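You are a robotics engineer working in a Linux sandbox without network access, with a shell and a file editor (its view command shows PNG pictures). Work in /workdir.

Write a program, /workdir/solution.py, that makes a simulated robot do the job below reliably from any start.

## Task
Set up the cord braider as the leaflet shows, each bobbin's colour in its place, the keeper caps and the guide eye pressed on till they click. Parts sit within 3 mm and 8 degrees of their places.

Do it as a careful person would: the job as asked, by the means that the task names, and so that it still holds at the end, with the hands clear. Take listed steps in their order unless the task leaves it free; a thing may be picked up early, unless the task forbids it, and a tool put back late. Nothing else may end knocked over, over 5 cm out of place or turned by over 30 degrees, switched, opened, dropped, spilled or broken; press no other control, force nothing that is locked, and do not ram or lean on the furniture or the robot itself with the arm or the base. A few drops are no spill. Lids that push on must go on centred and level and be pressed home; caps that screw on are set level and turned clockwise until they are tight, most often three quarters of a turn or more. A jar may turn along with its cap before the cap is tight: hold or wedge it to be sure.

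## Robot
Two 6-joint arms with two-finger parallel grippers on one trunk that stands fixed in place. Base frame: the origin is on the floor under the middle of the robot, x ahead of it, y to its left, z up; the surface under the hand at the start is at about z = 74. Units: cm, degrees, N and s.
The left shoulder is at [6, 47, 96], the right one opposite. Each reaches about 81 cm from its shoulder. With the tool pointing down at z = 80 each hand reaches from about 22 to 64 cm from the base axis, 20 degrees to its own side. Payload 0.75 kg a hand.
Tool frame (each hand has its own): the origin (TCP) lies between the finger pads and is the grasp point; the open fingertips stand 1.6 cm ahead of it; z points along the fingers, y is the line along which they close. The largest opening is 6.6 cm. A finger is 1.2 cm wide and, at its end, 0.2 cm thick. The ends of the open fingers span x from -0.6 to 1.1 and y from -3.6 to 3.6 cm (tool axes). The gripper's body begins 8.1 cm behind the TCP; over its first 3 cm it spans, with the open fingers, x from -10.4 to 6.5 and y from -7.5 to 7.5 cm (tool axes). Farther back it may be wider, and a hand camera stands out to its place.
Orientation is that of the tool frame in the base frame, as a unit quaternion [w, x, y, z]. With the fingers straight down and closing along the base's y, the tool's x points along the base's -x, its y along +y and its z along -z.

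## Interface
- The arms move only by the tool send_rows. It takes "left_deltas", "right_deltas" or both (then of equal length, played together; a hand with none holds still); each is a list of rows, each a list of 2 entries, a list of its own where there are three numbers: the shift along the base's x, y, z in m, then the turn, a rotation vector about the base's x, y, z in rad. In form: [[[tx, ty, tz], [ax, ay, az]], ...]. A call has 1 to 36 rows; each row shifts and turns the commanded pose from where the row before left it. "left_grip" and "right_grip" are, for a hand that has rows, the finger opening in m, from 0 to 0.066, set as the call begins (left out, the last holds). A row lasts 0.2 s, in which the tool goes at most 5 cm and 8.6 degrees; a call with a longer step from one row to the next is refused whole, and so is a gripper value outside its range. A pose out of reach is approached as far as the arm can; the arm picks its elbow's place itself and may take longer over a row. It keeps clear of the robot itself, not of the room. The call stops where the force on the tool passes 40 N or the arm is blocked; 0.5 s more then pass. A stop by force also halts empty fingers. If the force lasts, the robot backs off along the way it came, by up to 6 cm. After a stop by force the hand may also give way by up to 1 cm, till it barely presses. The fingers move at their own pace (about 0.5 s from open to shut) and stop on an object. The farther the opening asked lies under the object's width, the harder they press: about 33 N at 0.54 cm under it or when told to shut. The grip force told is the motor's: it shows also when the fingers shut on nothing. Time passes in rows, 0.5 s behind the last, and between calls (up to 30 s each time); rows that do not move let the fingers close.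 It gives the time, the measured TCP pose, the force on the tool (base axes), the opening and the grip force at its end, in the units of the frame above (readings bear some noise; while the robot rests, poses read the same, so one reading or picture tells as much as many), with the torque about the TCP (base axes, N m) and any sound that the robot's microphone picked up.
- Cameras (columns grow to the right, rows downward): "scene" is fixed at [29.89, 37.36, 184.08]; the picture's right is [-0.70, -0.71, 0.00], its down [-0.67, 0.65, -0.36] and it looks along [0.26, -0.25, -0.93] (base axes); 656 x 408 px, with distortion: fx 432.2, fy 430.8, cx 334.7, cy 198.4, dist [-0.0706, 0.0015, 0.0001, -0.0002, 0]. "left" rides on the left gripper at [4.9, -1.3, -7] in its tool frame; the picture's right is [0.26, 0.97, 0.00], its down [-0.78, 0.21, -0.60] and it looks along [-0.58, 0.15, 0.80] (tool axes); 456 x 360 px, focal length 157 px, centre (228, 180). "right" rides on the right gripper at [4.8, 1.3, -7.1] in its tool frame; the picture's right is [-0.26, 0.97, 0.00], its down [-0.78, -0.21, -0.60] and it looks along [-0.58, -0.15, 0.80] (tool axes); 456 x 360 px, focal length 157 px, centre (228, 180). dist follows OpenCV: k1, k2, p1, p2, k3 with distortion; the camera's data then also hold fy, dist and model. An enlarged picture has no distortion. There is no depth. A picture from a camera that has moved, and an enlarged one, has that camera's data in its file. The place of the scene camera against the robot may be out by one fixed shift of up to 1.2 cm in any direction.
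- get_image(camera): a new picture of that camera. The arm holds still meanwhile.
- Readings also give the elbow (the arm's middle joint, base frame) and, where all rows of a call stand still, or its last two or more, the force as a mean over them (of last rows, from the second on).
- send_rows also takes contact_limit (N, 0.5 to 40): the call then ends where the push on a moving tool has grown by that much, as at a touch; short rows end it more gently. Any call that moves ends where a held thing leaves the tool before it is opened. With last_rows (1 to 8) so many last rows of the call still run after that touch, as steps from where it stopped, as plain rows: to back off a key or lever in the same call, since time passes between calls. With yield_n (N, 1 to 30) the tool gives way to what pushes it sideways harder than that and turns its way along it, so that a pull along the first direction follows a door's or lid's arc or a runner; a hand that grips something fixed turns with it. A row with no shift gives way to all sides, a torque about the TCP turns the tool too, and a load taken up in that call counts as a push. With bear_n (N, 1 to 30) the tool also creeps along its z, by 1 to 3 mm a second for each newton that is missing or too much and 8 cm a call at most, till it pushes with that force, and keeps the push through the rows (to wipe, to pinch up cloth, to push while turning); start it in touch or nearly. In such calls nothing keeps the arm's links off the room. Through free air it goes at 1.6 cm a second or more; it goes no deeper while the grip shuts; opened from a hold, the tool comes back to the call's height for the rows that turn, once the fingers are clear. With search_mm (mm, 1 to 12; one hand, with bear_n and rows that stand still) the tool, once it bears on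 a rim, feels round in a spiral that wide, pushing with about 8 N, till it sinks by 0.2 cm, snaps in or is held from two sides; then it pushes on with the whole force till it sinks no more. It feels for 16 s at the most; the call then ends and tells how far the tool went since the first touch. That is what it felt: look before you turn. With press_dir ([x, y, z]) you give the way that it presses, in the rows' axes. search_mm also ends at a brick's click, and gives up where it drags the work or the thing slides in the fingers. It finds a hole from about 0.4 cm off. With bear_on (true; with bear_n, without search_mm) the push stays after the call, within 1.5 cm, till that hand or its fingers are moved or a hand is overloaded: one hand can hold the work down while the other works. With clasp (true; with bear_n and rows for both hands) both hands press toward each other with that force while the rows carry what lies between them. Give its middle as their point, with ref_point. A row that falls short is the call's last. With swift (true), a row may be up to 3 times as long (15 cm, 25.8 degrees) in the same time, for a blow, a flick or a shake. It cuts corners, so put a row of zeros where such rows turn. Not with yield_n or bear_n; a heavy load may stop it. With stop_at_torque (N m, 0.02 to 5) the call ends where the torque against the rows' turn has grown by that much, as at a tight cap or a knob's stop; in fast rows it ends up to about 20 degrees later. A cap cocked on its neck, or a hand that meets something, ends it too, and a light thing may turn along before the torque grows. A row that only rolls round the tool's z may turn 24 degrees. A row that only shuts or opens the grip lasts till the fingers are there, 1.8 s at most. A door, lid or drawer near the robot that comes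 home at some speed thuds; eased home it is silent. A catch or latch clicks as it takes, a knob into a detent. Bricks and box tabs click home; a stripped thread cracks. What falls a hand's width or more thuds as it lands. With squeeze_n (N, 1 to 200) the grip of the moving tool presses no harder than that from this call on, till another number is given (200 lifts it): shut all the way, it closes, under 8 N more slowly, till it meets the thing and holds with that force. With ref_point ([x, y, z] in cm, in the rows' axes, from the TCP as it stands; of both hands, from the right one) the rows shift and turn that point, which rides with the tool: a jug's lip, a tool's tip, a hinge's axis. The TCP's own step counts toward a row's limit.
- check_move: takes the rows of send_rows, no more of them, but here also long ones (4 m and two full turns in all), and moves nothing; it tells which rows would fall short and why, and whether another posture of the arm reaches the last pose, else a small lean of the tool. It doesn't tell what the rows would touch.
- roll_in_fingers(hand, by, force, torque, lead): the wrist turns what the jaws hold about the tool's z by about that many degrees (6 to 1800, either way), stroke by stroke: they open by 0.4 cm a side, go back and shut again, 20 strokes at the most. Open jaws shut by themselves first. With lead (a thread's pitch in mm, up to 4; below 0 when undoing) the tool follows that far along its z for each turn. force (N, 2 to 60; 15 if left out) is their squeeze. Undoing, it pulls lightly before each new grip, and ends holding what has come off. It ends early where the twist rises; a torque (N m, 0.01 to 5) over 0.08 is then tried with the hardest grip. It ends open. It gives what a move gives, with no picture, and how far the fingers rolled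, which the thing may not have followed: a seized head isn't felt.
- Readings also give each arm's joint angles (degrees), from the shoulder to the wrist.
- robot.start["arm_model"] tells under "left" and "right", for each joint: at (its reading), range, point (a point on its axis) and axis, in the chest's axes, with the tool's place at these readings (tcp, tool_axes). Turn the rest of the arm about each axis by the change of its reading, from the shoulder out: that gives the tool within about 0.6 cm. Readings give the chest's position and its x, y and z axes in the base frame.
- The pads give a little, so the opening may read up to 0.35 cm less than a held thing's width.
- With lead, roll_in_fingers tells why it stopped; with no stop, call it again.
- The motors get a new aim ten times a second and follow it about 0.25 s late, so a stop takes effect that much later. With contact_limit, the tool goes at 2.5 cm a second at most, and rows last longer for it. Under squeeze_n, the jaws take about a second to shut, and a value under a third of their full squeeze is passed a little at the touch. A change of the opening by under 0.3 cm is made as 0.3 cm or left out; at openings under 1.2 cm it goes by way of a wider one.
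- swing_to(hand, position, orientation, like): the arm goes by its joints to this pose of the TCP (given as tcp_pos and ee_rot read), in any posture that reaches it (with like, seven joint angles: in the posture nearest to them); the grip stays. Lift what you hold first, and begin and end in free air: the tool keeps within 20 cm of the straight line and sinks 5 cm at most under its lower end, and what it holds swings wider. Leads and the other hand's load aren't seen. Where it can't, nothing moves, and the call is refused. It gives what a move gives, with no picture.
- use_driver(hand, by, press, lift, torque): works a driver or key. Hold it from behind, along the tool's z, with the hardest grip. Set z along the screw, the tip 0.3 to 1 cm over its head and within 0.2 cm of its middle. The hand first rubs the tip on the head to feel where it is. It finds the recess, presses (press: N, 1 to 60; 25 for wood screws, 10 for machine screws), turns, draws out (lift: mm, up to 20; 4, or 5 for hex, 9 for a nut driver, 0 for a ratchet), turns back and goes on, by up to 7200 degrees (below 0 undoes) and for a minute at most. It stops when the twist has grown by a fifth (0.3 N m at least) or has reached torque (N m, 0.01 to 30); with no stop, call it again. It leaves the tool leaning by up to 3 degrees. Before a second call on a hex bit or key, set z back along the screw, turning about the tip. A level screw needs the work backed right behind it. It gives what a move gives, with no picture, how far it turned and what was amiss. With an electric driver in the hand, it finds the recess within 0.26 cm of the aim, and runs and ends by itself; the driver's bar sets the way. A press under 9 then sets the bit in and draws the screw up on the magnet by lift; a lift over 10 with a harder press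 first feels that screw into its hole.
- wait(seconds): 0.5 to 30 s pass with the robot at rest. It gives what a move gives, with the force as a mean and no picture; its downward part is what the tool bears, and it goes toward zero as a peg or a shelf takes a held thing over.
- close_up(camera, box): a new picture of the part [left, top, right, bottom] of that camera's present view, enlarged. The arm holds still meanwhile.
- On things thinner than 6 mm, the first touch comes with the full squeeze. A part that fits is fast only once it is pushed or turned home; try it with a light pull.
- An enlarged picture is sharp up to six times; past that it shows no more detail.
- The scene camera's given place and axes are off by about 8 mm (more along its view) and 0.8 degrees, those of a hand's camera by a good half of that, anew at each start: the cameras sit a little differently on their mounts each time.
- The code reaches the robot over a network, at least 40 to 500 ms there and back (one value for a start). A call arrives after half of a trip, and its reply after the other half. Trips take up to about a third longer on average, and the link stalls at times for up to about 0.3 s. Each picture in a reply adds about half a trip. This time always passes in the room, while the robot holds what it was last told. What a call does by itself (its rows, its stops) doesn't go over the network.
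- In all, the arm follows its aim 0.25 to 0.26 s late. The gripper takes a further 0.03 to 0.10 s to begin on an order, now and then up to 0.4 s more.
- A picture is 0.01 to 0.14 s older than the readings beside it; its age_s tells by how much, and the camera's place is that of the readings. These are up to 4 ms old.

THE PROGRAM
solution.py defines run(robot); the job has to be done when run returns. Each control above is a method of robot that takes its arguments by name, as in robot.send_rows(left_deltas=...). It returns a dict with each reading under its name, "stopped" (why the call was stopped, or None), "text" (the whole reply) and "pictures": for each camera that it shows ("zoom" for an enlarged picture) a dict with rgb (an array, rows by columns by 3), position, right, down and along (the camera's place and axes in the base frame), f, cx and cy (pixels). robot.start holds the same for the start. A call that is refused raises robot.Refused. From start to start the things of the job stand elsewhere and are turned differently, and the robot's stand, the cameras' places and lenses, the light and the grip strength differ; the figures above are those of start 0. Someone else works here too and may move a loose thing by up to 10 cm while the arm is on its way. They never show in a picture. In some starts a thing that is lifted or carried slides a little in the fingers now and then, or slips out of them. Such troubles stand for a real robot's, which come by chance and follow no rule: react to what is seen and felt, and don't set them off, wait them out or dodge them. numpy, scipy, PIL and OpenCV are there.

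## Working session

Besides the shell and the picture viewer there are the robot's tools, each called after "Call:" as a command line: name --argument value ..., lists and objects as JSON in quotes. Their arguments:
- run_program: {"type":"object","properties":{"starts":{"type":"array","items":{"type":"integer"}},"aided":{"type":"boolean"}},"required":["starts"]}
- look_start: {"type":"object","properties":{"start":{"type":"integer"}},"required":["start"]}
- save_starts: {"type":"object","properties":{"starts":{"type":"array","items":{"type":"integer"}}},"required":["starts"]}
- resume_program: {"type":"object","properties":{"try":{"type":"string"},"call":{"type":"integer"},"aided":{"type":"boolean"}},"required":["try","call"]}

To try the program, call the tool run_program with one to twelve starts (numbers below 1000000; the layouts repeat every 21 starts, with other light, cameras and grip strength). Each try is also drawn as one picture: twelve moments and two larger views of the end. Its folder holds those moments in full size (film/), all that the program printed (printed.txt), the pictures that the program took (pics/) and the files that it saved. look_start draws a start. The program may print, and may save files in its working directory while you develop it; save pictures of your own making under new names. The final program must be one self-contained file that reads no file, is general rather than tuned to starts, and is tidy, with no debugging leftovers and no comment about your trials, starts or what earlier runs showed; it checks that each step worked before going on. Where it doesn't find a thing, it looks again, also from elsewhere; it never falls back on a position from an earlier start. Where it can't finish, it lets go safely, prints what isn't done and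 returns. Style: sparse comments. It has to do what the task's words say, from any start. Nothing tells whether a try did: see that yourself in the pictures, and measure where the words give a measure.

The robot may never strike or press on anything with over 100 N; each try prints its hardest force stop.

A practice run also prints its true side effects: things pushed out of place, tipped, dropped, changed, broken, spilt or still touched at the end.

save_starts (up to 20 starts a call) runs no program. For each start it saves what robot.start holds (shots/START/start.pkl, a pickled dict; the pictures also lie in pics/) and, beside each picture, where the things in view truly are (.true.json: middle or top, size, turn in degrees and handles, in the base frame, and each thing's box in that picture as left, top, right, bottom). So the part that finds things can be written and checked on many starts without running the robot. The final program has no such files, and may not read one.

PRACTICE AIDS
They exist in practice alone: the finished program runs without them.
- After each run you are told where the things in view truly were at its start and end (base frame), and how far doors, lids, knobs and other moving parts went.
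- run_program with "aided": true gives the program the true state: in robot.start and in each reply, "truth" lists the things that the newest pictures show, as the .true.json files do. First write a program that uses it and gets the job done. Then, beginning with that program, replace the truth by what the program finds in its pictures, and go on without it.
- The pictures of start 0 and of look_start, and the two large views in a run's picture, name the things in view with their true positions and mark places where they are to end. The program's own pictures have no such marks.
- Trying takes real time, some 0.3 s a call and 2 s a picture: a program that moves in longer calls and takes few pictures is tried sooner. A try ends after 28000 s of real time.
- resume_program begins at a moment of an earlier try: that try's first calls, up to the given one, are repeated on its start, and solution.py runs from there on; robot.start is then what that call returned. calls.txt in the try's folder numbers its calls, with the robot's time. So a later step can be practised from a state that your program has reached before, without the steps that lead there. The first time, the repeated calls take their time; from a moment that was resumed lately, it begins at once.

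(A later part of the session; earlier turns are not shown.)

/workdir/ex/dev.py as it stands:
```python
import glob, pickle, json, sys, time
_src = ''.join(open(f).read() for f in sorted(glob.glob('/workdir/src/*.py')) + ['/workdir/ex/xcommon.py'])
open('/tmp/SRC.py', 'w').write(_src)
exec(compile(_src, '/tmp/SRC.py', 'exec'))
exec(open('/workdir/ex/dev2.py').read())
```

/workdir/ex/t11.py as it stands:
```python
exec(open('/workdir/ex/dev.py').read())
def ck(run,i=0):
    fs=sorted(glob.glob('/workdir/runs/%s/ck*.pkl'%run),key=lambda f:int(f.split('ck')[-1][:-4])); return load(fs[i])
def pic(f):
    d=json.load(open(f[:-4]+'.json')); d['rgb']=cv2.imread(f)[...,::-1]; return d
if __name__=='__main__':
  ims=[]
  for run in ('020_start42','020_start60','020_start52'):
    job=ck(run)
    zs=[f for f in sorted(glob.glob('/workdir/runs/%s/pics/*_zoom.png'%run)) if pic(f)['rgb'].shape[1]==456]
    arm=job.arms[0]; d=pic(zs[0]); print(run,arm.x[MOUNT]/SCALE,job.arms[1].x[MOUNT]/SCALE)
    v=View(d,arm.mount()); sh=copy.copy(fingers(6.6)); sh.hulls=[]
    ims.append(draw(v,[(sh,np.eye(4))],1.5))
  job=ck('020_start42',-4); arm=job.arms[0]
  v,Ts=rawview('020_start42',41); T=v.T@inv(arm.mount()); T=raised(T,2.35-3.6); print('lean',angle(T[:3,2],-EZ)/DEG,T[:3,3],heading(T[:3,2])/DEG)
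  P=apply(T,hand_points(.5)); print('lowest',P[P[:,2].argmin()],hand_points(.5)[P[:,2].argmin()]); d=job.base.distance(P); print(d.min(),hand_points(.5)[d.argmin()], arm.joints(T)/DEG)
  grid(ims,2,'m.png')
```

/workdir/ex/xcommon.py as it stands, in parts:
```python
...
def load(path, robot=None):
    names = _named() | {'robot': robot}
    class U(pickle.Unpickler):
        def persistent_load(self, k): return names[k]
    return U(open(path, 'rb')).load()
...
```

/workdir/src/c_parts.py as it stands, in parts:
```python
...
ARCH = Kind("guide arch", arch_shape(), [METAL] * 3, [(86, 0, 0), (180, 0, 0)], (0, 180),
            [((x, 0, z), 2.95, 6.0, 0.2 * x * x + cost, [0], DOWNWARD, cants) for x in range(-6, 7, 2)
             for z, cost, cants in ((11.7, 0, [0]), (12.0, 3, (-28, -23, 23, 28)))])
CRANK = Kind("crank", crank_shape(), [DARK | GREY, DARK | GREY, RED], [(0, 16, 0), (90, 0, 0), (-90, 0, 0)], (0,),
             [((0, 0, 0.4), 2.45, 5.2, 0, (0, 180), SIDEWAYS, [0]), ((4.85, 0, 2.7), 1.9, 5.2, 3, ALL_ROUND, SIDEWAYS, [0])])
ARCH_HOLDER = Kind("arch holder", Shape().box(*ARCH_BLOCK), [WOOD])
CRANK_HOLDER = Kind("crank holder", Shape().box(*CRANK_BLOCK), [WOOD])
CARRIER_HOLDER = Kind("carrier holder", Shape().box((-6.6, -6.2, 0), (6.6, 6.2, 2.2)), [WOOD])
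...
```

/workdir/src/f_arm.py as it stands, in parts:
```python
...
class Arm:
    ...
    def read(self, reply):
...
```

View /workdir/pics/m.png

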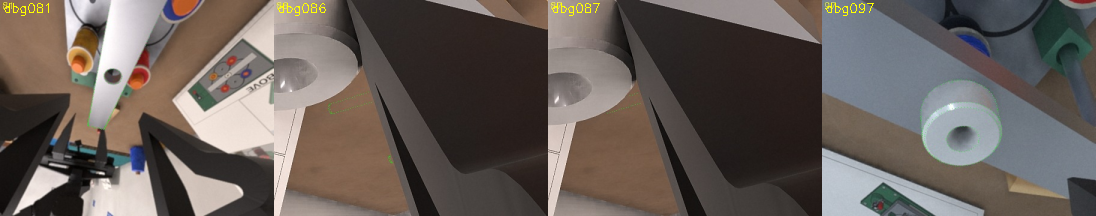

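```bash
cd /workdir; cat > /tmp/t.py <<'E'
exec(open('/workdir/ex/t11.py').read().split("if __name__")[0])
job=load('/workdir/runs/026_start130/ck487.pkl')
print([(t.kind.name,t.T[:3,3],t.sunk) for t in job.things if t.kind in (ARCH,ARCH_HOLDER,CRANK,CRANK_HOLDER,CARRIER_HOLDER)])
E
python /tmp/t.py; grep LOOK runs/026_start130/notes.txt | head -3; for s in 135 140; do grep -v "^    go\|creep\|^ base\|^ sight" runs/026_start$s/notes.txt | sed -n '/^[a-z]* guide eye/,/crank/p' | awk '/press/{l=$0;next} {if(l)print l; l=""; print}' | grep "press\|TEXT\|TROU\|eye\|at grasp" | cut -c1-110; done
```

```text
[('crank', array([ 52.53, -27.22,  75.75]), 1.6), ('crank holder', array([ 52.53, -27.22,  75.75]), 0), ('carrier holder', array([44.02, 30.28, 73.9 ]), 0), ('arch holder', array([55.8 , 28.65, 74.29]), 0), ('guide arch', array([75.2 , 47.01, 74.49]), 0), ('guide arch', array([47.96,  3.15, 78.7 ]), 3.0)]
LOOK 0 missing [] tipped [('guide arch', array([75.2 , 47.01, 74.49]), np.float64(0.04))] t 13.2
LOOK 1 missing [] tipped [] t 112.3
right guide eye [52.55 -3.75 75.05] -> [26.01 -5.99 74.  ] lean 29 t 1179.1
 at grasp [ 0.11 -0.02  0.01 -0.05 -0.15  0.04]
left guide eye [26.1  -5.98 74.37] -> [49.2  10.86 91.6 ] lean 4 t 1250.5
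 at grasp [ 0.09 -0.02  0.04 -0.29 -0.21  0.03]
   press 30 [0.07 0.01 0.06] rot 0.4 aim [-0.66  0.93 -5.94] F [ 0.16 -0.28 35.28] gap 2.24
TROUBLE the guide eye is not home t 1328.2
left guide eye [49.2  10.86 91.6 ] -> [49.2  10.86 91.6 ] lean 8 t 1335.2
 at grasp [ 0.08 -0.04  0.06 -0.19 -0.21  0.21]
   press 6 [0.08 0.03 0.15] rot 0.4 aim [-0.5   0.14 -2.43] F [-3.84  3.71 10.94] gap 2.22
  TEXT ['heard: snap'] F [-3.8, 4.4, 13.9] [-0.2, -0.4, 0.1] call 634
   press 9 [0.12 0.06 0.05] rot 0.6 aim [-0.58  0.25 -2.87] F [-3.07  3.34 14.4 ] gap 2.22
  TEXT ['heard: pop'] F [4.7, -0.5, 10.6] [-0.4, -0.3, 0.0] call 635
  TEXT ['heard: snap'] F [1.2, 0.5, 0.0] [-0.4, -0.1, -0.1] call 637
check guide eye 1.00 0.37
right guide eye [ 43.9  -13.54  75.05] -> [49.32  1.6  91.6 ] lean 30 t 1111.5
 at grasp [ 0.01  0.07  0.06  0.16 -0.2   0.05]
   press 24 [ 0.12 -0.02  0.18] rot 0.3 aim [-2.32 -0.67 -7.66] F [ 2.34 -1.85 33.13] gap 2.21
TROUBLE the guide eye is not home t 1190.2
left guide eye [49.32  1.6  91.6 ] -> [49.32  1.6  91.6 ] lean 20 t 1198.2
 at grasp [-0.04 -0.04  0.05 -0.21 -0.13 -0.08]
   press 27 [0.12 0.14 0.07] rot 0.2 aim [-1.59  0.8  -7.91] F [-4.3  7.  33.5] gap 2.23
TROUBLE the guide eye is not home t 1250.7
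left guide eye [49.32  1.6  91.6 ] -> [49.32  1.6  91.6 ] lean 20 t 1258.6
 at grasp [ 0.03  0.   -0.02 -0.11  0.01 -0.01]
   press 15 [ 0.19 -0.01  0.18] rot 0.5 aim [-0.38  0.99 -3.6 ] F [ 3.71 -4.32 15.81] gap 2.26
  TEXT ['heard: snap'] F [-4.1, 2.9, 16.3] [0.4, 1.0, -0.6] call 596
   press 18 [ 0.03 -0.01  0.13] rot 0.3 aim [-0.36  1.16 -4.22] F [-3.68  2.18 15.91] gap 2.26
check guide eye 1.00 0.37
```

```bash
cd /workdir && ls && wc -l src/* && cat build.sh && ls ex | head -80
```

```text
build.sh
ex
m.png
mont.py
pics
runs
shots
solution.py
src
src_old
start0
  101 src/a_geom.py
   43 src/b_kin.py
  110 src/b_shape.py
  210 src/c_parts.py
  183 src/d_view.py
  246 src/f_arm.py
  161 src/g_find.py
  116 src/h_plan.py
  251 src/i_cell.py
  221 src/j_skill.py
  267 src/k_job.py
 1909 total
#!/bin/bash
# build.sh: debug build; build.sh final: without the lines marked #D and the hooks
cd /workdir
if [ "$1" = final ]; then cat src/*.py | grep -v '  #D$' > solution.py; else cat src/*.py ex/xcommon.py "$@" > solution.py; fi
python -m pyflakes solution.py 2>/dev/null; python -c "compile(open('solution.py').read(),'s','exec')"
an3.py
an3b.py
an3c.py
base0.py
bases.pkl
cal.pkl
chk1.py
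col.py
d1.py
dev.py
dev2.py
e1.py
e2.py
errmodel.py
errmodel2.py
fa.py
fing.py
fing2.py
fit.pkl
fitbase.py
fitparts.py
i_job_old.py
k1.py
k2.py
kin0.py
lf.py
showlog.py
sim.py
src_ctx5
src_ctx6
sub.py
t1.py
t10.py
t11.py
t12.py
t13.py
t14.py
t15.py
t16.py
t17.py
t18.py
t19.py
t2.py
t20.py
t21.py
t22.py
t23.py
t24.py
t25.py
t3.py
t4.py
t5.py
t6.py
t7.py
t8.py
t9.py
truth.py
undef.py
x20.py
x3.py
x4.py
x5.py
x6.py
x7.py
x8.py
x9.py
xcommon.py
xlib.py
xs.py
```

```bash
cd /workdir && cat src/k_job.py
```

```text
# ---------------------------------------------------------------- the job

FAIR, PATIENCE, MOST_MOVES = 30, 6, 70


def leaflet_steps(B):
    """The places of the parts on the base at B, step by step."""
    return [[part(CARRIER, B @ pose((*hole, -1.6)), 1.6) for hole in HOLES],
            [part(BOBBINS[colour], B @ pose((*hole, 1.6)), 6.3) for hole, colour in zip(HOLES, ("blue", "red", "red", "gold"))],
            [part(CAP, B @ pose((*hole, 6.8)), 1.1) for hole in HOLES],
            [part(ARCH, B @ pose((0, 0, 0.1), rot(-np.pi / 2 * EZ)), 3.0)],
            [part(EYE, B @ pose((0, 0, 0.1)) @ pose(EYE_SEAT), 0.8)],
            [part(CRANK, B @ pose((0, -16.4, -0.65), rot(np.pi * EZ)), 2.2)]]


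class Job(Handler):
    def __init__(self, robot):
        super().__init__(robot)
        self.steps, self.fitted, self.bound_for = [], {}, []

    def open_steps(self):
        return list(filter(None, ([goal for goal in step if goal not in self.fitted] for step in self.steps)))

    def parts_for(self, goals):
        return [t for t in self.things if t not in self.fitted.values() and any(t.kind is g.kind for g in goals)]

    def near_base(self, goals):
        return [t for t in self.parts_for(goals) if not t.sunk and self.base.distance(t.T[:3, 3]) < 16]

    def vacant(self, place, things):
        """Whether none of the things is in the way of a part at this place."""
        return all(t.distance(place.spots()).min() > 0 for t in things
                   if not place.sunk or t.loose and t not in self.fitted.values())

    def table(self, place, things):
        """The cost of handling the part at this place, by arm, turn and grasp."""
        kind = place.kind
        T = (place.T @ kind.turns[:, None] @ kind.grasps).reshape(-1, 4, 4)
        costs = np.reshape([self.costs(arm, T, kind.opening, place, things) for arm in self.arms], (2, len(kind.turns), -1))
        # Held by its knob, the crank can swivel, which is good enough only for carrying it.
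        return costs + kind.cost * (12 if place in self.steps[-1] else 1)

    def spare_places(self, thing, more_rests=()):
        """Where the part can wait for a new grasp."""
        kind, things = thing.kind, [t for t in self.things if t is not thing]
        places = [goal for goal in self.steps[0] if kind is CARRIER and goal not in self.fitted]
        rests = kind.rests[:1] if kind.turned and kind is not CARRIER else []
        if kind is CRANK:
            rests += [turn(a * DEG * EZ) @ kind.rests[0] for a in range(0, 360, 30)]
        if kind.turned and not thing.upright():
            rests += [turn(a * DEG * EZ) @ T for T in kind.rests if abs(T[2, 2]) < 0.3 for a in range(0, 360, 60)]
        rests += more_rests
        X = level_grid(26, 46, -30, 31, TABLE, 1.5).reshape(-1, 3)
        clear = np.min([t.distance(X + 0.8 * EZ) for t in things], 0)
        far = np.max([norm((X - arm.shoulder)[:, :2]) for arm in self.arms], 0)
        cost = np.maximum(far, 57) - 3 * np.minimum(clear, 8) + np.where(clear < 3.5, np.inf, 0)
        for _ in range(3 if len(rests) < 2 else 2):
            if np.isfinite(cost.min()):
                spot = X[cost.argmin()]
                places += [part(kind, pose(spot - apply(T, kind.spots).mean(0) * [1, 1, 0]) @ T) for T in rests]
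                cost[norm(X - spot) < 7] = np.inf
        return places

    def route(self, thing, goal=None, without=None):
        """The cost and the moves that bring the part to the goal, or else out of the way."""
        things = [t for t in self.things if t is not thing and t is not without]

        def table(place):
            return self.table(place, things) + (np.inf if not self.vacant(place, things) else 0 if place.upright() else 3)

        places = [thing] + [goal] * bool(goal)
        tables = [self.table(thing, things)] + [table(place) for place in places[1:]]
        if not goal or best_move(*tables)[0] > 12 + tables[0].min() + tables[1].min():
            places += [place for place in self.spare_places(thing) if place is not goal]
            tables += [table(place) for place in places[len(tables):]]
        ends = [1] if goal else [i for i, p in enumerate(places) if not p.sunk and norm((p.T - thing.T)[:2, 3]) > 5]
        cost, moves = best_route(tables, ends) if ends else (np.inf, [])
        return cost, thing, [(self.arms[arm], k, grasp, places[place]) for arm, k, grasp, place in moves]

    def rake(self, thing):
        """Frees a part that no hand can get at with a carrier or a bobbin; whether a way was found to do so."""
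        things = [t for t in self.things if t is not thing]
        for length, azimuth in itertools.product((7, 10, 13, 16), range(0, 360, 20)):
            way = rot(azimuth * DEG * EZ)[:, 0]
            track = [part(thing.kind, pose((0, 0, 0.2) + d * way) @ thing.T) for d in range(1, length + 1)]
            if all(self.vacant(place, things) for place in track) and self.table(track[-3], things).min() < FAIR / 2:
                for tool in self.parts_for(self.steps[0]) + self.parts_for(self.steps[1]):
                    start, end = (behind(place, tool.kind, way) for place in (thing, track[-1]))
                    if tool is not thing and self.vacant(start, things):
                        pushing = np.maximum(*(self.table(place, things).min(1, keepdims=True) for place in (start, end)))
                        cost, (arm, k, grasp) = best_move(self.table(tool, self.things), pushing)
                        if cost < FAIR:
                            arm, self.bound_for = self.arms[arm], []
                            note("rake", arm.name, tool.kind.name, cost, length, azimuth)  #D
                            self.take(arm, tool, k, grasp)
                            self.lift(arm)
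                            self.shove(arm, thing, track[-1].T[:3, 3])
                            self.set_down(arm)
                            return True
        return False

    def rescue(self, steps):
        """A route out of the way for a part that would be walled in by the time its turn comes."""
        for i, goals in enumerate(steps):
            then = [t for t in self.things if t not in self.parts_for(sum(steps[:i], []))] + sum(steps[:i + 1], [])
            for thing in self.near_base(goals):
                if (later := self.table(thing, then).min()) > 16:
                    if self.table(thing, self.things).min() < later - 6 and (route := self.route(thing))[0] < 10 + later:
                        return route
        return None

    def next_route(self, goals):
        """The route for the part that would be hardest to fit later, or for one that stands in its way."""
        parts = self.parts_for(goals)
        if not parts:
            raise Trouble("the %s is not to be found" % goals[0].kind.name)
        rest = [t for t in self.things if t not in parts]

        def direct(extra):
            here, there = ([self.table(p, rest + extra) for p in places] for places in (parts, goals))
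            return np.array([[0 if started(t, g) else min(best_move(a, b)[0], 60) if t.kind is g.kind else 1000
                              for t, a in zip(parts, here)] for g, b in zip(goals, there)])

        now, later = direct([]), direct(goals)
        pairs = sorted(zip(*linear_sum_assignment(now)), key=lambda pair: -later[pair] - now[pair])
        pairs = [pair for pair in dict.fromkeys(pairs + list(np.ndindex(now.shape))) if now[pair] < 1000]
        routes = []
        for i, j in pairs:
            routes.append(self.route(parts[j], goals[i]))
            if routes[-1][0] < FAIR:
                return routes[-1]
        best = min(routes, key=lambda route: route[0])
        for (i, j), blocker in itertools.product(pairs[:len(goals)], self.parts_for(sum(self.open_steps(), []))):
            if blocker is not parts[j] and min(blocker.distance(p.T[:3, 3]) for p in (parts[j], goals[i])) < 14:
                if self.route(parts[j], goals[i], blocker)[0] < min(best[0] - 12, 2 * FAIR):
                    if (aside := self.route(blocker))[0] < best[0]:
                        return aside
        if not np.isfinite(best[0]):
            raise Trouble("no hand can bring the %s to its place" % goals[0].kind.name)
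        return best

    def move(self, thing, moves):
        self.bound_for = [moves[-1][-1]]
        for arm, k, grasp, place in moves:
            kind = thing.kind
            note(arm.name, kind.name, thing.T[:3, 3], "->", place.T[:3, 3], "lean %.0f" % (angle((thing.T @ kind.turns[k] @ kind.grasps[grasp])[:3, 2], -EZ) / DEG), "t", self.link.time)  #D
            self.take(arm, thing, k, grasp)
            if started(thing, place):
                goal = aligned(place, arm.hold, arm.tool())
            else:
                self.lift(arm)
                goal = self.bring(arm, place)
            if not self.leave(arm, place, goal):
                raise Trouble("the %s is not home" % kind.name)
        self.enlist(thing, place)

    def enlist(self, thing, place):
        if any(place in step for step in self.steps):
            self.fitted[place] = thing

    def back_off(self, arm):
        """Raises the hand out of whatever it is in or near."""
        height = 2.5 + (arm.held.kind.size / 2 if arm.held else 1.5)
        if room(arm, arm.q[None], arm.gap, self.around(arm), bool(arm.held))[0] < 2:
            arm.settle(arm.ramp(within_reach(arm, raised(arm.tool(), min(height, 8))), 1.5))

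    def set_down(self, arm):
        """Leaves the held part where it was to go, at a spare place, where it came from, or else the way it hangs."""
        thing, origin = arm.held, copy.copy(arm.held)
        places = self.bound_for + sorted(self.spare_places(origin) + [origin], key=lambda place: not place.upright())
        for place in places + self.spare_places(origin, [thing.kind.resting(arm.tool() @ arm.hold)]):
            if arm.held and self.vacant(place, self.things):
                try:
                    if self.leave(arm, place, self.bring(arm, place)):
                        self.enlist(thing, place)
                except Trouble as trouble:
                    self.regain(trouble)

    def regain(self, trouble):
        note("TROUBLE", trouble, "t", self.link.time)  #D
        self.failures += [self.attempt] * (self.attempt is not None)
        self.attempt = None
        for arm in self.arms:
            if isinstance(trouble, Lost) and arm.held:
                arm.held = None
                arm.grip(arm.opening)
            self.back_off(arm)

    def clear_hands(self):
        for arm in self.arms:
            if arm.held:
                self.set_down(arm)
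            if arm.held:
                raise Trouble("there is nowhere to leave the %s" % arm.held.kind.name)
        self.park(*self.arms)

    def take_stock(self):
        """Brings what is known of the things up to date."""
        self.clear_hands()
        for arm in self.arms:
            arm.anchor()
        if self.base is None:
            self.find_base()
            self.steps = leaflet_steps(self.base.T)
        gone = [t for t in self.moved() if t not in self.fitted.values()]
        self.things = [t for t in self.things if t not in gone]
        known, places = list(self.things), sum(self.open_steps()[:1], [])
        view = self.survey(places) if missing(self.things) else None
        for arm in self.arms:
            if not arm.calibrated:
                self.calibrate(arm)
        for thing in [t for t in self.things if t.loose and t not in known and not t.upright()]:
            self.confirm(thing)
        if missing(self.things):
            self.search(view, places)

    def check(self):
        """Forgets the fitted parts whose colours the fixed camera does not see in their places."""
        self.park(*self.arms)
        view = self.overview(np.vstack([t.box() for t in self.fitted.values()]), 1)
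        for goal, thing in list(self.fitted.items()):
            own, _, visible = likeness(view, thing, self.things)
            note("check", thing.kind.name, "%.2f %.2f" % (own, visible))  #D
            if visible > 0.4 and own < 0.3:
                self.things.remove(self.fitted.pop(goal))
        if self.open_steps():
            raise Trouble("the %s is no longer in its place" % self.open_steps()[0][0].kind.name)

    def assemble(self):
        for _ in range(MOST_MOVES):
            checkpoint(self)  #D
            if not (steps := self.open_steps()):
                return self.check()
            fixed = [t for t in self.things if not t.loose or t in self.fitted.values()]
            if any(self.table(t, fixed).min() > FAIR and self.rake(t) for t in self.near_base(sum(steps, []))):
                continue
            cost, thing, moves = self.rescue(steps) or self.next_route(steps[0])
            note("cost %.1f" % cost)  #D
            self.move(thing, moves)
        raise Trouble("the moves do not bring the job on")

    def finish(self):
        """Does the job, starting afresh after each trouble; returns the last trouble if it cannot be done."""
        trouble, stuck_at = None, []
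        while stuck_at.count(len(self.fitted)) < PATIENCE:
            try:
                if trouble:
                    self.regain(trouble)
                self.take_stock()
                return self.assemble()
            except Trouble as latest:
                trouble = latest
                stuck_at.append(len(self.fitted))
        with contextlib.suppress(Trouble):
            self.regain(trouble)
            self.clear_hands()
        return trouble


def run(robot):
    job = Job(robot)
    trouble = job.finish()
    if trouble:
        left = [goal.kind.name for step in job.open_steps() for goal in step] or ["everything"]
        print("Stopped: %s. Not done: %s." % (trouble, ", ".join(left)))
    else:
        print("The braider is set up.")
```

```bash
cd /workdir && cat src/i_cell.py src/g_find.py
```

```text
# ---------------------------------------------------------------- moving about and looking

class Workcell:
    """The arms, the cameras and what they have found.

    The world's frame is the one in which the fixed camera sees the deck level and at its known height.
    """

    def __init__(self, robot):
        self.link = Link(robot)
        self.arms = [Arm(self.link, "left"), Arm(self.link, "right")]
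        self.lens = View(robot.start["pictures"]["scene"])
        self.base, self.things = None, []
        self.parking = {arm: self.parking_pose(arm) for arm in self.arms}

    def parking_pose(self, arm):
        """A pose to the side; farther back if the arm would otherwise hide the table from the fixed camera."""
        cells = level_grid(24, 72, -40, 40, TABLE, 2).reshape(-1, 3)
        poses = [pose(arm.shoulder + 24 * rot(a * EZ)[:, 0] + 9 * EZ, hand_axes(a, 0))
                 for a in arm.side * np.radians([38, 110])]
        side, back = (self.lens.shows(cells, placed(arm.limbs(arm.joints(T)))).mean() for T in poses)
        return poses[int(back > side + 0.04)]

    def other(self, arm):
        return self.arms[arm is self.arms[0]]

    def stand(self):
        return Thing(STAND, pose(np.mean([arm.x[SHOULDER] for arm in self.arms], 0)))

    def around(self, arm):
        """What the arm has to keep clear of."""
        return self.things + [self.stand()] + self.other(arm).limbs()

    def overhead(self):
        """The fixed camera, with the arms before it."""
        lens = copy.copy(self.lens)
        lens.blockers = [(t.shape, inv(lens.T) @ t.T) for arm in self.arms for t in arm.limbs()]
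        return lens

    def overview(self, points=None, margin=0.0):
        return self.link.view("scene", self.overhead(), points, margin)

    def travel(self, arm, goal, settle=True):
        """Takes the arm to these joint angles by a free way."""
        if not np.isfinite(goal).all():
            raise Trouble("a pose is out of the %s arm's reach" % arm.name)
        path = [arm.aim]
        for corner in free_way(arm, goal, self.around(arm)):
            path += arm.ramp(corner, start=path[-1]) + [corner]
        (arm.settle if settle else arm.send)(path[1:])

    def park(self, *arms):
        for arm in arms:
            if norm(offset(self.parking[arm], arm.tool())[:3]) > 4:
                self.travel(arm, arm.joints(self.parking[arm]), settle=False)

    def vantages(self, arm, target, distances, floor=TABLE):
        """Joint angles at which the hand's camera has the target just beyond the fingertips, at one of the distances."""
        azimuth, lean, far = np.reshape(np.meshgrid(np.arange(0, 360, 10), np.arange(-10, 60, 6), distances), (3, -1))
        R, M = hand_axes(azimuth * DEG, lean * DEG), arm.mount()
        T = pose(target - (R @ unit(M[:3, 2] - 0.25 * M[:3, 1])) * far[:, None] - R @ M[:3, 3], R)
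        q = arm.joints(T[arm.reaches(T) & (T[:, 2, 3] > floor)])
        q = q[posture_cost(q) < 2.5]
        return q[room(arm, q, OPEN, self.around(arm)) > 2.5] if len(q) else q

    def find_base(self):
        guess = base_guess(self.overview())
        view = self.overview(apply(guess, [(x, y, 0) for x in (-9, 9) for y in (-18, 11)]), 1.5)
        sigma = spread([1.5, 1.5, 1.2, 1, 1, 5])
        fit = refine(BASE, locate(BASE, guess, view, sigma, 20).T, [view], sigma, 4, prior=guess)
        if fit.share < 0.5:
            raise Trouble("the base does not show")
        eye = self.lens.T[:3, 3]
        level = pose(eye, swing(fit.T[:3, 2], EZ)) @ pose(-eye)
        level[2, 3] += DECK - (level @ fit.T)[2, 3]
        self.lens.T = level @ self.lens.T
        self.base = Thing(BASE, level @ fit.T)
        self.things = [self.base]

    def survey(self, places=()):
        """Looks for the missing things with the fixed camera, and returns its picture."""
        view = self.link.mosaic("scene", self.overhead(), level_grid(18, 80, -66, 62, TABLE, 3).reshape(-1, 3))
        if not any(t.shape is LEAFLET for t in self.things):
            self.things += find_leaflet(view, self.base.T)
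        find_missing(view, self.things, places)
        shown(view, self.things)  #D
        return view

    def look_at(self, arms, points, distances, floor, slope):
        """Brings a hand to where its camera sees the most of the points, best along that downward slope."""
        middle, options = points.mean(0), []
        near = placed(t for t in self.things if t.distance(middle) < 20)
        for arm in arms:
            q = self.vantages(arm, middle, distances, floor)
            for one in q[::len(q) // 50 + 1]:
                lens = arm.lens(one)
                ray = middle - lens.T[:3, 3]
                worth = lens.shows(points, near).mean() - norm(ray) / 100 - 0.3 * abs(unit(ray)[2] + slope)
                options.append((worth, arm, one))
        _, arm, q = max(options, key=lambda option: option[0], default=[None] * 3)
        if arm:
            self.travel(arm, q)
        return arm

    def inspect(self, points, places=()):
        """Looks for the missing things round the points with a hand's camera."""
        arm = self.look_at(self.arms, points, (22, 27, 33, 42), 91, 1.0)
        if not arm:
            return None
        view = self.link.mosaic(arm.name, arm.lens(), np.vstack([points + d for d in box_corners([-4] * 3, [4] * 3)]))
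        region = np.c_[points.min(0) - 10, points.max(0) + 10][:2]
        find_missing(view, self.things, places, np.clip(region, *np.reshape(TABLE_TOP, (2, 2)).T[..., None]).ravel())
        shown(view, self.things)  #D
        self.park(arm)
        return view

    def confirm(self, thing):
        """Takes a second look, from a hand, at a part that seems not to stand upright."""
        self.things.remove(thing)
        count = len(self.things)
        self.inspect(thing.spots())
        if not any(t.kind is thing.kind for t in self.things[count:]):
            self.things.append(thing)

    def search(self, view, places):
        """Looks from the hands wherever the view does not show bare table, till nothing is missing."""
        cells = level_grid(21, 77, -65, 61, TABLE + 0.6, 1.5).reshape(-1, 3)
        cells = cells[np.min([norm(cells - arm.shoulder) for arm in self.arms], 0) < 79]
        for leaflet in (t for t in self.things if t.shape is LEAFLET):
            cells = cells[leaflet.distance(cells + 1.5 * EZ * np.arange(20)[:, None, None]).min(0) > 1]
        for _ in range(10):
            cells[np.min([t.distance(cells) for t in self.things if not t.loose], 0) < 0.55, 2] += 0.5
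        tints = view.tints(view.project(cells[None]))[0]
        hidden = ~view.shows(cells, placed(self.things))
        paints = np.bitwise_or.reduce([0] + [paint for kind in missing(self.things) for paint in kind.paints])
        weights = np.where(hidden, 1.0, 3 * (tints & paints > 0) + 0.05)
        for _ in range(7):
            weights *= np.min([t.distance(cells) for t in self.things], 0) > 0.5
            if not missing(self.things) or not weights.any():
                return
            middle = cells[np.argmax([weights @ (norm(cells - cell) < 7) * (w > 0) for cell, w in zip(cells, weights)])]
            near = (norm(cells - middle) < 12) & (weights > 0)
            view = self.inspect(cells[near & (weights >= weights[near].mean() / 2)], places)
            weights[near] *= 0.5 * ~view.shows(cells[near], placed(self.things)) if view else 0

    def moved(self):
        """The things that the fixed camera no longer sees where they were."""
        view, gone = self.overview(), []
        for thing in (t for t in self.things if t.kind):
            _, bare, visible = likeness(view, thing, self.things)
            if bare * visible > 0.5:
                zoom = self.overview(thing.box(), 2)
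                fit = locate(thing.shape, thing.T, zoom, spread([0.6, 0.6, 0.2, 1, 1, 3]), int(zoom.scale(thing.T)))
                note("  moved?", thing.kind.name, thing.T[:3, 3], bare, visible, fit.share)  #D
                gone += [thing] * (fit.share < 0.55)
        return gone

    def sight_fingers(self, arm, least):
        """Corrects the camera's place on the hand from a picture of the fingers."""
        T, shape = arm.tool(), copy.copy(fingers(arm.gap))
        view = arm.view(apply(T, [(x, y, z) for x, z in ((0, 1.6), (1, -1)) for y in (-3.6, 3.6)]), 1.2)
        view.blockers, shape.hulls = [], []
        guesses = [pose(d * view.T[:3, 2]) @ T for d in np.arange(-9, 10) * 0.3]
        fit = locate(shape, guesses, view, spread([0.7] * 3 + [0.3] * 3, T), 45, tries=12)
        note(" fingers %.2f" % fit.share)  #D
        if fit.share > least:
            H = np.zeros((6, 21))
            H[:, MOUNT] = arm.sensitivity(fit.T[:3, 3])[:, MOUNT]
            arm.learn(H, fit, T)
        return fit.share > least

    def sight_base(self, arm, view=None):
        """Corrects the arm's calibration from a picture of the base."""
        B, H = self.base.T, arm.sensitivity(self.base.T[:3, 3])
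        doubt = H @ arm.P @ H.T
        error = np.sqrt(np.diag(doubt)[:3].max())
        view = view or arm.view(apply(B, [(x, y, 0) for x in (-9, 9) for y in (-17, 11)]), 1 + error)
        reach = int(np.clip(3 * error * view.scale(B), 9, 70))
        fit = locate(BASE, B, view, 2 * doubt + 100 * FIT_FLOOR, reach, occluders(view, self.base, self.things))
        note(" base %.2f %d" % (fit.share, fit.count), offset(fit.T, B) / SCALE)  #D
        good = fit.share > 0.55 and fit.count > 60
        if good:
            arm.learn(arm.sensitivity(fit.T[:3, 3]), fit, B)
        return good

    def calibrate(self, arm):
        used, seen, fingers_seen = [], 0, False
        for distances in ((34, 38), (26, 30, 34), (22, 26, 30), (22, 26, 30), (30, 38), (30, 38)):
            q = self.vantages(arm, self.base.T[:3, 3], distances, 92 if seen else 96)
            if len(q) and not (seen >= 3 and fingers_seen):
                novelty = np.min([norm((q - u) * [2, 2, 2, 1, 1, 0.5]) for u in used], 0) if used else 0
                used.append(q[np.argmax(novelty - 0.3 * posture_cost(q))])
                self.travel(arm, used[-1])
                fingers_seen = fingers_seen or self.sight_fingers(arm, 0.985 - 0.04 * len(used))
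                seen += self.sight_base(arm)
        if not seen:
            raise Trouble("the %s hand's camera does not find the base" % arm.name)
        arm.calibrated = True
        self.park(arm)

    def sight(self, arm, thing, T, doubt):
        """Where the hand's camera finds the thing, within doubt of the pose T; None if it does not."""
        view = arm.view(apply(T, thing.shape.bounds()), doubt + 0.5)
        ahead = unit((T[:3, 3] - view.T[:3, 3]) * [1, 1, 0])
        guesses = [pose(d * ahead) @ T for d in np.arange(-int(doubt), int(doubt) + 1)]
        tilt = 3 if not thing.upright() else 0.05 if thing.kind is ARCH else 1
        shift = pose(T[:3, 3] - thing.T[:3, 3])
        others = [(shape, shift @ P) for shape, P in occluders(view, thing, self.things)]
        sigma = spread([doubt, doubt, 0.4, tilt, tilt, 5])
        fit = locate(thing.shape, guesses, view, sigma, int(max(doubt * view.scale(T), 10)), others)
        own = likeness(view, part(thing.kind, fit.T), [t for t in self.things if t is not thing])[0]
        note(" sight #%d %.2f %d own %.2f" % (len(DEBUG), fit.share, fit.count, own), offset(fit.T, T) / SCALE)  #D
        DEBUG.append((view, [(thing.shape, fit.T)]))  #D
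        return fit.T if fit.share > 0.5 and own > 0.4 else None

    def sight_held(self, arm):
        """Finds how the part now sits in the fingers. The arch's bar hides its legs, so their tilt is left as it is."""
        shape, T = arm.held.shape, arm.tool()
        view = arm.view(apply(T @ arm.hold, shape.bounds()), 0.8)
        view.blockers.pop()
        tilt = 0.05 if arm.held.kind is ARCH else 2
        sigma = spread([0.3, 0.1, 0.3, tilt, 5, tilt], T @ pose(PAD), T @ arm.hold)
        others = occluders(view, Thing(shape, T @ arm.hold), self.things)
        fit = locate(shape, T @ arm.hold, view, sigma, 16, others)
        if fit.share < 0.8:
            swings = T @ pose(PAD) @ np.array([turn(a * DEG * EY) for a in range(-40, 41, 4)]) @ pose(-PAD) @ arm.hold
            slipped = max(locate(shape, [raised(swings, -drop) for drop in np.arange(5) / 2], view, 2 * sigma, 15, others, 10),
                          locate(shape, swings[4:-4:2], view, 4 * sigma, 80, others, 6), key=lambda f: f.share)
            fit = slipped if slipped.share > np.clip(0.75, fit.share + 0.05, fit.share + 0.15) else fit
        note(" held #%d %.2f %d" % (len(DEBUG), fit.share, fit.count), offset(inv(T) @ fit.T, arm.hold) / SCALE, "gap", arm.gap)  #D
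        DEBUG.append((view, [(shape, fit.T)]))  #D
        if fit.share > 0.5:
            arm.hold = inv(T) @ fit.T
        return fit.share > 0.5

    def sight_legs(self, arm, observer):
        """Finds the legs of the held arch with the other hand's camera."""
        self.sight_base(observer)
        arch = Thing(ARCH.shape, arm.tool() @ arm.hold)
        view = observer.view(arch.box(), 1)
        others = occluders(view, arch, self.things) + [(fingers(arm.gap), arm.tool())]
        bar = arch.T @ pose(EYE_SEAT)
        guesses = [bar @ turn(a * DEG * EX) @ inv(pose(EYE_SEAT)) for a in range(-4, 5, 2)]
        sigma = spread([0.15, 0.15, 0.15, 2, 0.7, 0.7], bar, arch.T)
        fit = max((refine(arch.shape, T, [view], sigma, 6, others, arch.T) for T in guesses), key=lambda f: f.share)
        note(" legs #%d %.2f %d" % (len(DEBUG), fit.share, fit.count), offset(fit.T, arch.T) / SCALE)  #D
        DEBUG.append((view, [(arch.shape, fit.T)]))  #D
        if fit.share > 0.5:
            arm.hold = inv(arm.tool()) @ fit.T


# ---------------------------------------------------------------- finding things

TABLE_TOP = (19, 82, -70, 70)


def level_grid(x0, x1, y0, y1, z, step):
    x, y = np.meshgrid(np.arange(x0, x1, step), np.arange(y0, y1, step), indexing="ij")
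    return np.stack([x, y, np.full_like(x, z)], -1)


def placed(things):
    return [(t.shape, t.T) for t in things]


def occluders(view, thing, things):
    line = np.linspace(view.T[:3, 3], thing.T[:3, 3], 60)
    size = norm(thing.box() - thing.T[:3, 3]).max()
    return placed(t for t in things if t is not thing and t.distance(line).min() < size + 1)


def likeness(view, thing, things):
    """The shares of the thing's visible spots that have its own tints and the table's, and the share that is visible."""
    seen = view.tints(view.project(thing.spots()[None]))[0]
    weights = thing.kind.weights * view.shows(thing.spots(), occluders(view, thing, things)) * (seen > 0)
    total = max(weights.sum(), 1e-6)
    return weights @ (seen & thing.kind.paints > 0) / total, weights @ (seen == BROWN) / total, total


def overflow(view, thing, things):
    """The share of a rim round the thing's picture that has the thing's tints with nothing else to explain them."""
    width = int(0.3 * view.scale(thing.T)) + 1
    rim = view.cover(placed([thing]), 2 * width) > view.cover(placed([thing] + things), width)
    if not rim.any():
        return 0.0
    return np.mean(view.tints(np.argwhere(rim)[None, ::3, ::-1]) & np.bitwise_or.reduce(thing.kind.paints) > 0)


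def seeds(view, tint, things, region, cell=0.2):
    """Yields the pixels at the hearts of patches of the tint that none of the things explains, the widest first."""
    u = view.project(level_grid(*region, TABLE, cell))
    mask = (view.tints(u) & tint > 0).astype(np.uint8)
    if tint & GREY:
        mask[sample(view.cover(placed(things[:1]), 4), u) > 0] = 0
    mask = cv2.morphologyEx(mask, cv2.MORPH_CLOSE, cv2.getStructuringElement(cv2.MORPH_ELLIPSE, (7, 7)))
    rank = 1 - 0.4 * sample(view.cover(placed(things[:1]), 4), u).astype(np.float32)
    for _ in range(12):
        mask[sample(view.cover(placed(things[1:]), 3), u) > 0] = 0
        width = cv2.distanceTransform(np.pad(mask, 1), cv2.DIST_L2, 5)[1:-1, 1:-1] * cell
        width *= (width > 0.55) * (width < (8 if tint == WOOD else 3.6)) * (width >= cv2.dilate(width, np.ones((7, 7))))
        heart = np.unravel_index(np.argmax(width * rank), mask.shape)
        if width[heart] * rank[heart] == 0:
            return
        cv2.circle(rank, (int(heart[1]), int(heart[0])), int((1.5 * width[heart] + 1) / cell), 0, -1)
        yield u[heart]


def supports(view, u, things):
    """The heights of the table and of the flat tops on which something that shows at pixel u may lie."""
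    levels = {TABLE}
    for thing in things:
        for centre, half, _ in [] if thing.loose else thing.shape.bodies:
            top = apply(thing.T, centre + half[2] * EZ)[2]
            if half[:2].min() > 2 and abs(thing.distance(view.on_level(u, top + 0.9) - 0.9 * EZ)) < 0.3:
                levels.add(top)
    return levels


def candidates(view, kind, tint, u, rest):
    """For each heading, how well the kind's tints can agree with the picture near pixel u, and in which pose."""
    yaws = [0] if kind.turned and abs(rest[2, 2]) > 0.99 else np.arange(0, 2 * np.pi, min(1.2 / kind.size, 0.3))
    for T in [turn(yaw * EZ) @ rest for yaw in yaws]:
        spots = apply(T, kind.spots)
        anchors = spots[kind.paints & tint > 0]
        anchors = np.vstack([anchors[::2], (anchors[1::2] + anchors.mean(0)) / 2, anchors.mean(0)])
        shifts = view.on_level(u, anchors[:, 2:]) - anchors
        seen = view.tints(view.project(spots + shifts[:, None]))
        score = np.where(seen & kind.paints, 1, 0.35 * (seen != BROWN)) @ kind.weights
        yield score.max(), pose(shifts[score.argmax()]) @ T


def evidence(view, thing, fit, things):
    """How strongly the view speaks for the thing at the fitted pose; above 1 it is believed."""
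    thing.T = fit.T
    own, _, visible = likeness(view, thing, things)
    spill = overflow(view, thing, things)
    apart = min(t.distance(thing.spots()).min() for t in things) > -0.35 or thing.sunk
    LOGS.append((thing.kind.name, fit.T, fit.share, fit.count, own, visible, apart, spill))  #D
    plausible = apart and visible > 0.5 and own > 0.5 and spill < 0.3
    return (fit.share - 0.5) * np.sqrt(fit.count) * (own - spill) * (1.25 if thing.upright() else 1) if plausible else 0


def identify(view, kind, tint, u, things):
    """The pose in which a thing of the kind best explains what shows round pixel u, if any does."""
    levels = supports(view, u, things) if kind.loose else [TABLE]
    groups = [sorted(candidates(view, kind, tint, u, raised(rest, level)), key=lambda c: -c[0])[:14]
              for rest in kind.rests for level in levels]
    least, found = max(0.5, max(group[0][0] for group in groups) - 0.2), [(0.9, None)]
    for guesses in filter(None, ([T for score, T in group if score > least] for group in groups)):
        thing = part(kind, guesses[0])
        reach = int((1.2 + 0.05 * kind.size) * view.scale(thing.T))
        near = view.crop(np.vstack([part(kind, T).box() for T in guesses]), 2 * reach + 12)
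        sigma, others = spread([1, 1, 0.1, 1, 1, 8]), occluders(view, thing, things)
        fit = locate(kind.shape, guesses, near, sigma, reach, others, min(len(guesses) + 1, 4))
        found.append((evidence(near, thing, fit, things), fit.T))
    return max(found, key=lambda f: f[0])[1]


def missing(things):
    return [kind for kind, count in COUNTS.items() if sum(t.kind is kind for t in things) < count]


def find_missing(view, things, places=(), region=TABLE_TOP):
    """Adds what the view shows of the missing things, at the given places or in the region. things[0] is the base."""
    for place in places:
        if place.kind in missing(things):
            thing, reach = copy.copy(place), int(0.4 * view.scale(place.T)) + 3
            near = view.crop(place.box(), 2 * reach + 12)
            fit = locate(place.shape, place.T, near, spread([0.2, 0.2, 0.4, 1, 1, 1]), reach, occluders(view, place, things))
            if fit.share > 0.65 and evidence(near, thing, fit, things) > 1.5:
                things.append(copy.copy(place))
    for kind, tint, pieces in SOUGHT:
        rest = [t for t in things if len(pieces) == 1 or t.kind not in pieces]
        hearts = seeds(view, tint, rest, region)
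        while next(iter(pieces)) in missing(things) and (u := next(hearts, None)) is not None:
            T = identify(view, kind, tint, u, rest)
            if T is not None and (len(pieces) == 1 or likeness(view, part(next(iter(pieces)), T), rest)[0] > 0.4):
                rest += [part(piece, T, sunk) for piece, sunk in pieces.items()]
                things[:] = rest


def find_leaflet(view, base):
    """The leaflet, by the line on which the large white sheet behind the base meets the table."""
    cells = level_grid(base[0, 3] + 11, 92, -60, 70, TABLE, 0.4)
    white = (view.tints(view.project(cells)) & (WHITE | GREY) > 0).astype(np.uint8)
    count, labels, stats, _ = cv2.connectedComponentsWithStats(cv2.morphologyEx(white, cv2.MORPH_OPEN, np.ones((3, 3))))
    if count < 2:
        return []
    sheet = labels == 1 + stats[1:, cv2.CC_STAT_AREA].argmax()
    front = cells[sheet.argmax(0), np.arange(sheet.shape[1])][sheet.any(0)]
    lines = [(turn(a * DEG * EZ), front @ rot(a * DEG * EZ)) for a in np.arange(-20, 21, 0.5)]
    T, edge = max(((T, X[np.abs(X[:, 0] - x) < 0.5]) for T, X in lines for x in X[::8, 0]), key=lambda line: len(line[1]))
    return [Thing(LEAFLET, T @ pose((edge.min(0) + edge.max(0)) / 2, rot(25 * DEG * EY)))] if len(edge) > 50 else []


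def base_guess(view, step=0.25):
    """The pose of the base at which its four dark rings show best."""
    X = level_grid(20, 80, -50, 50, DECK, step)
    tone = sample(view.tone.mean(-1), view.project(X))
    dark = np.clip(cv2.GaussianBlur(tone, (0, 0), 2.5) - tone, 0, 0.12)
    r = norm(np.mgrid[-16:17, -16:17].T) * step
    ring = np.exp(-((r - 3.15) / 0.25) ** 2) - 0.5 * np.exp(-((r - 3.15) / 0.5) ** 2)
    rings = cv2.filter2D(dark, -1, ring.astype(np.float32))
    found = []
    for a in np.arange(-45, 45, 3) * DEG:
        spokes = np.round([rot((a + k * np.pi / 2) * EZ)[:2, 0] * 4.4 / step for k in range(4)]).astype(int)
        score = sum(np.roll(rings, tuple(s), (0, 1)) for s in spokes)
        found.append((score.max(), a, X.reshape(-1, 3)[score.argmax()]))
    _, a, at = max(found, key=lambda f: f[0])
    return pose(at, rot(a * EZ))
```

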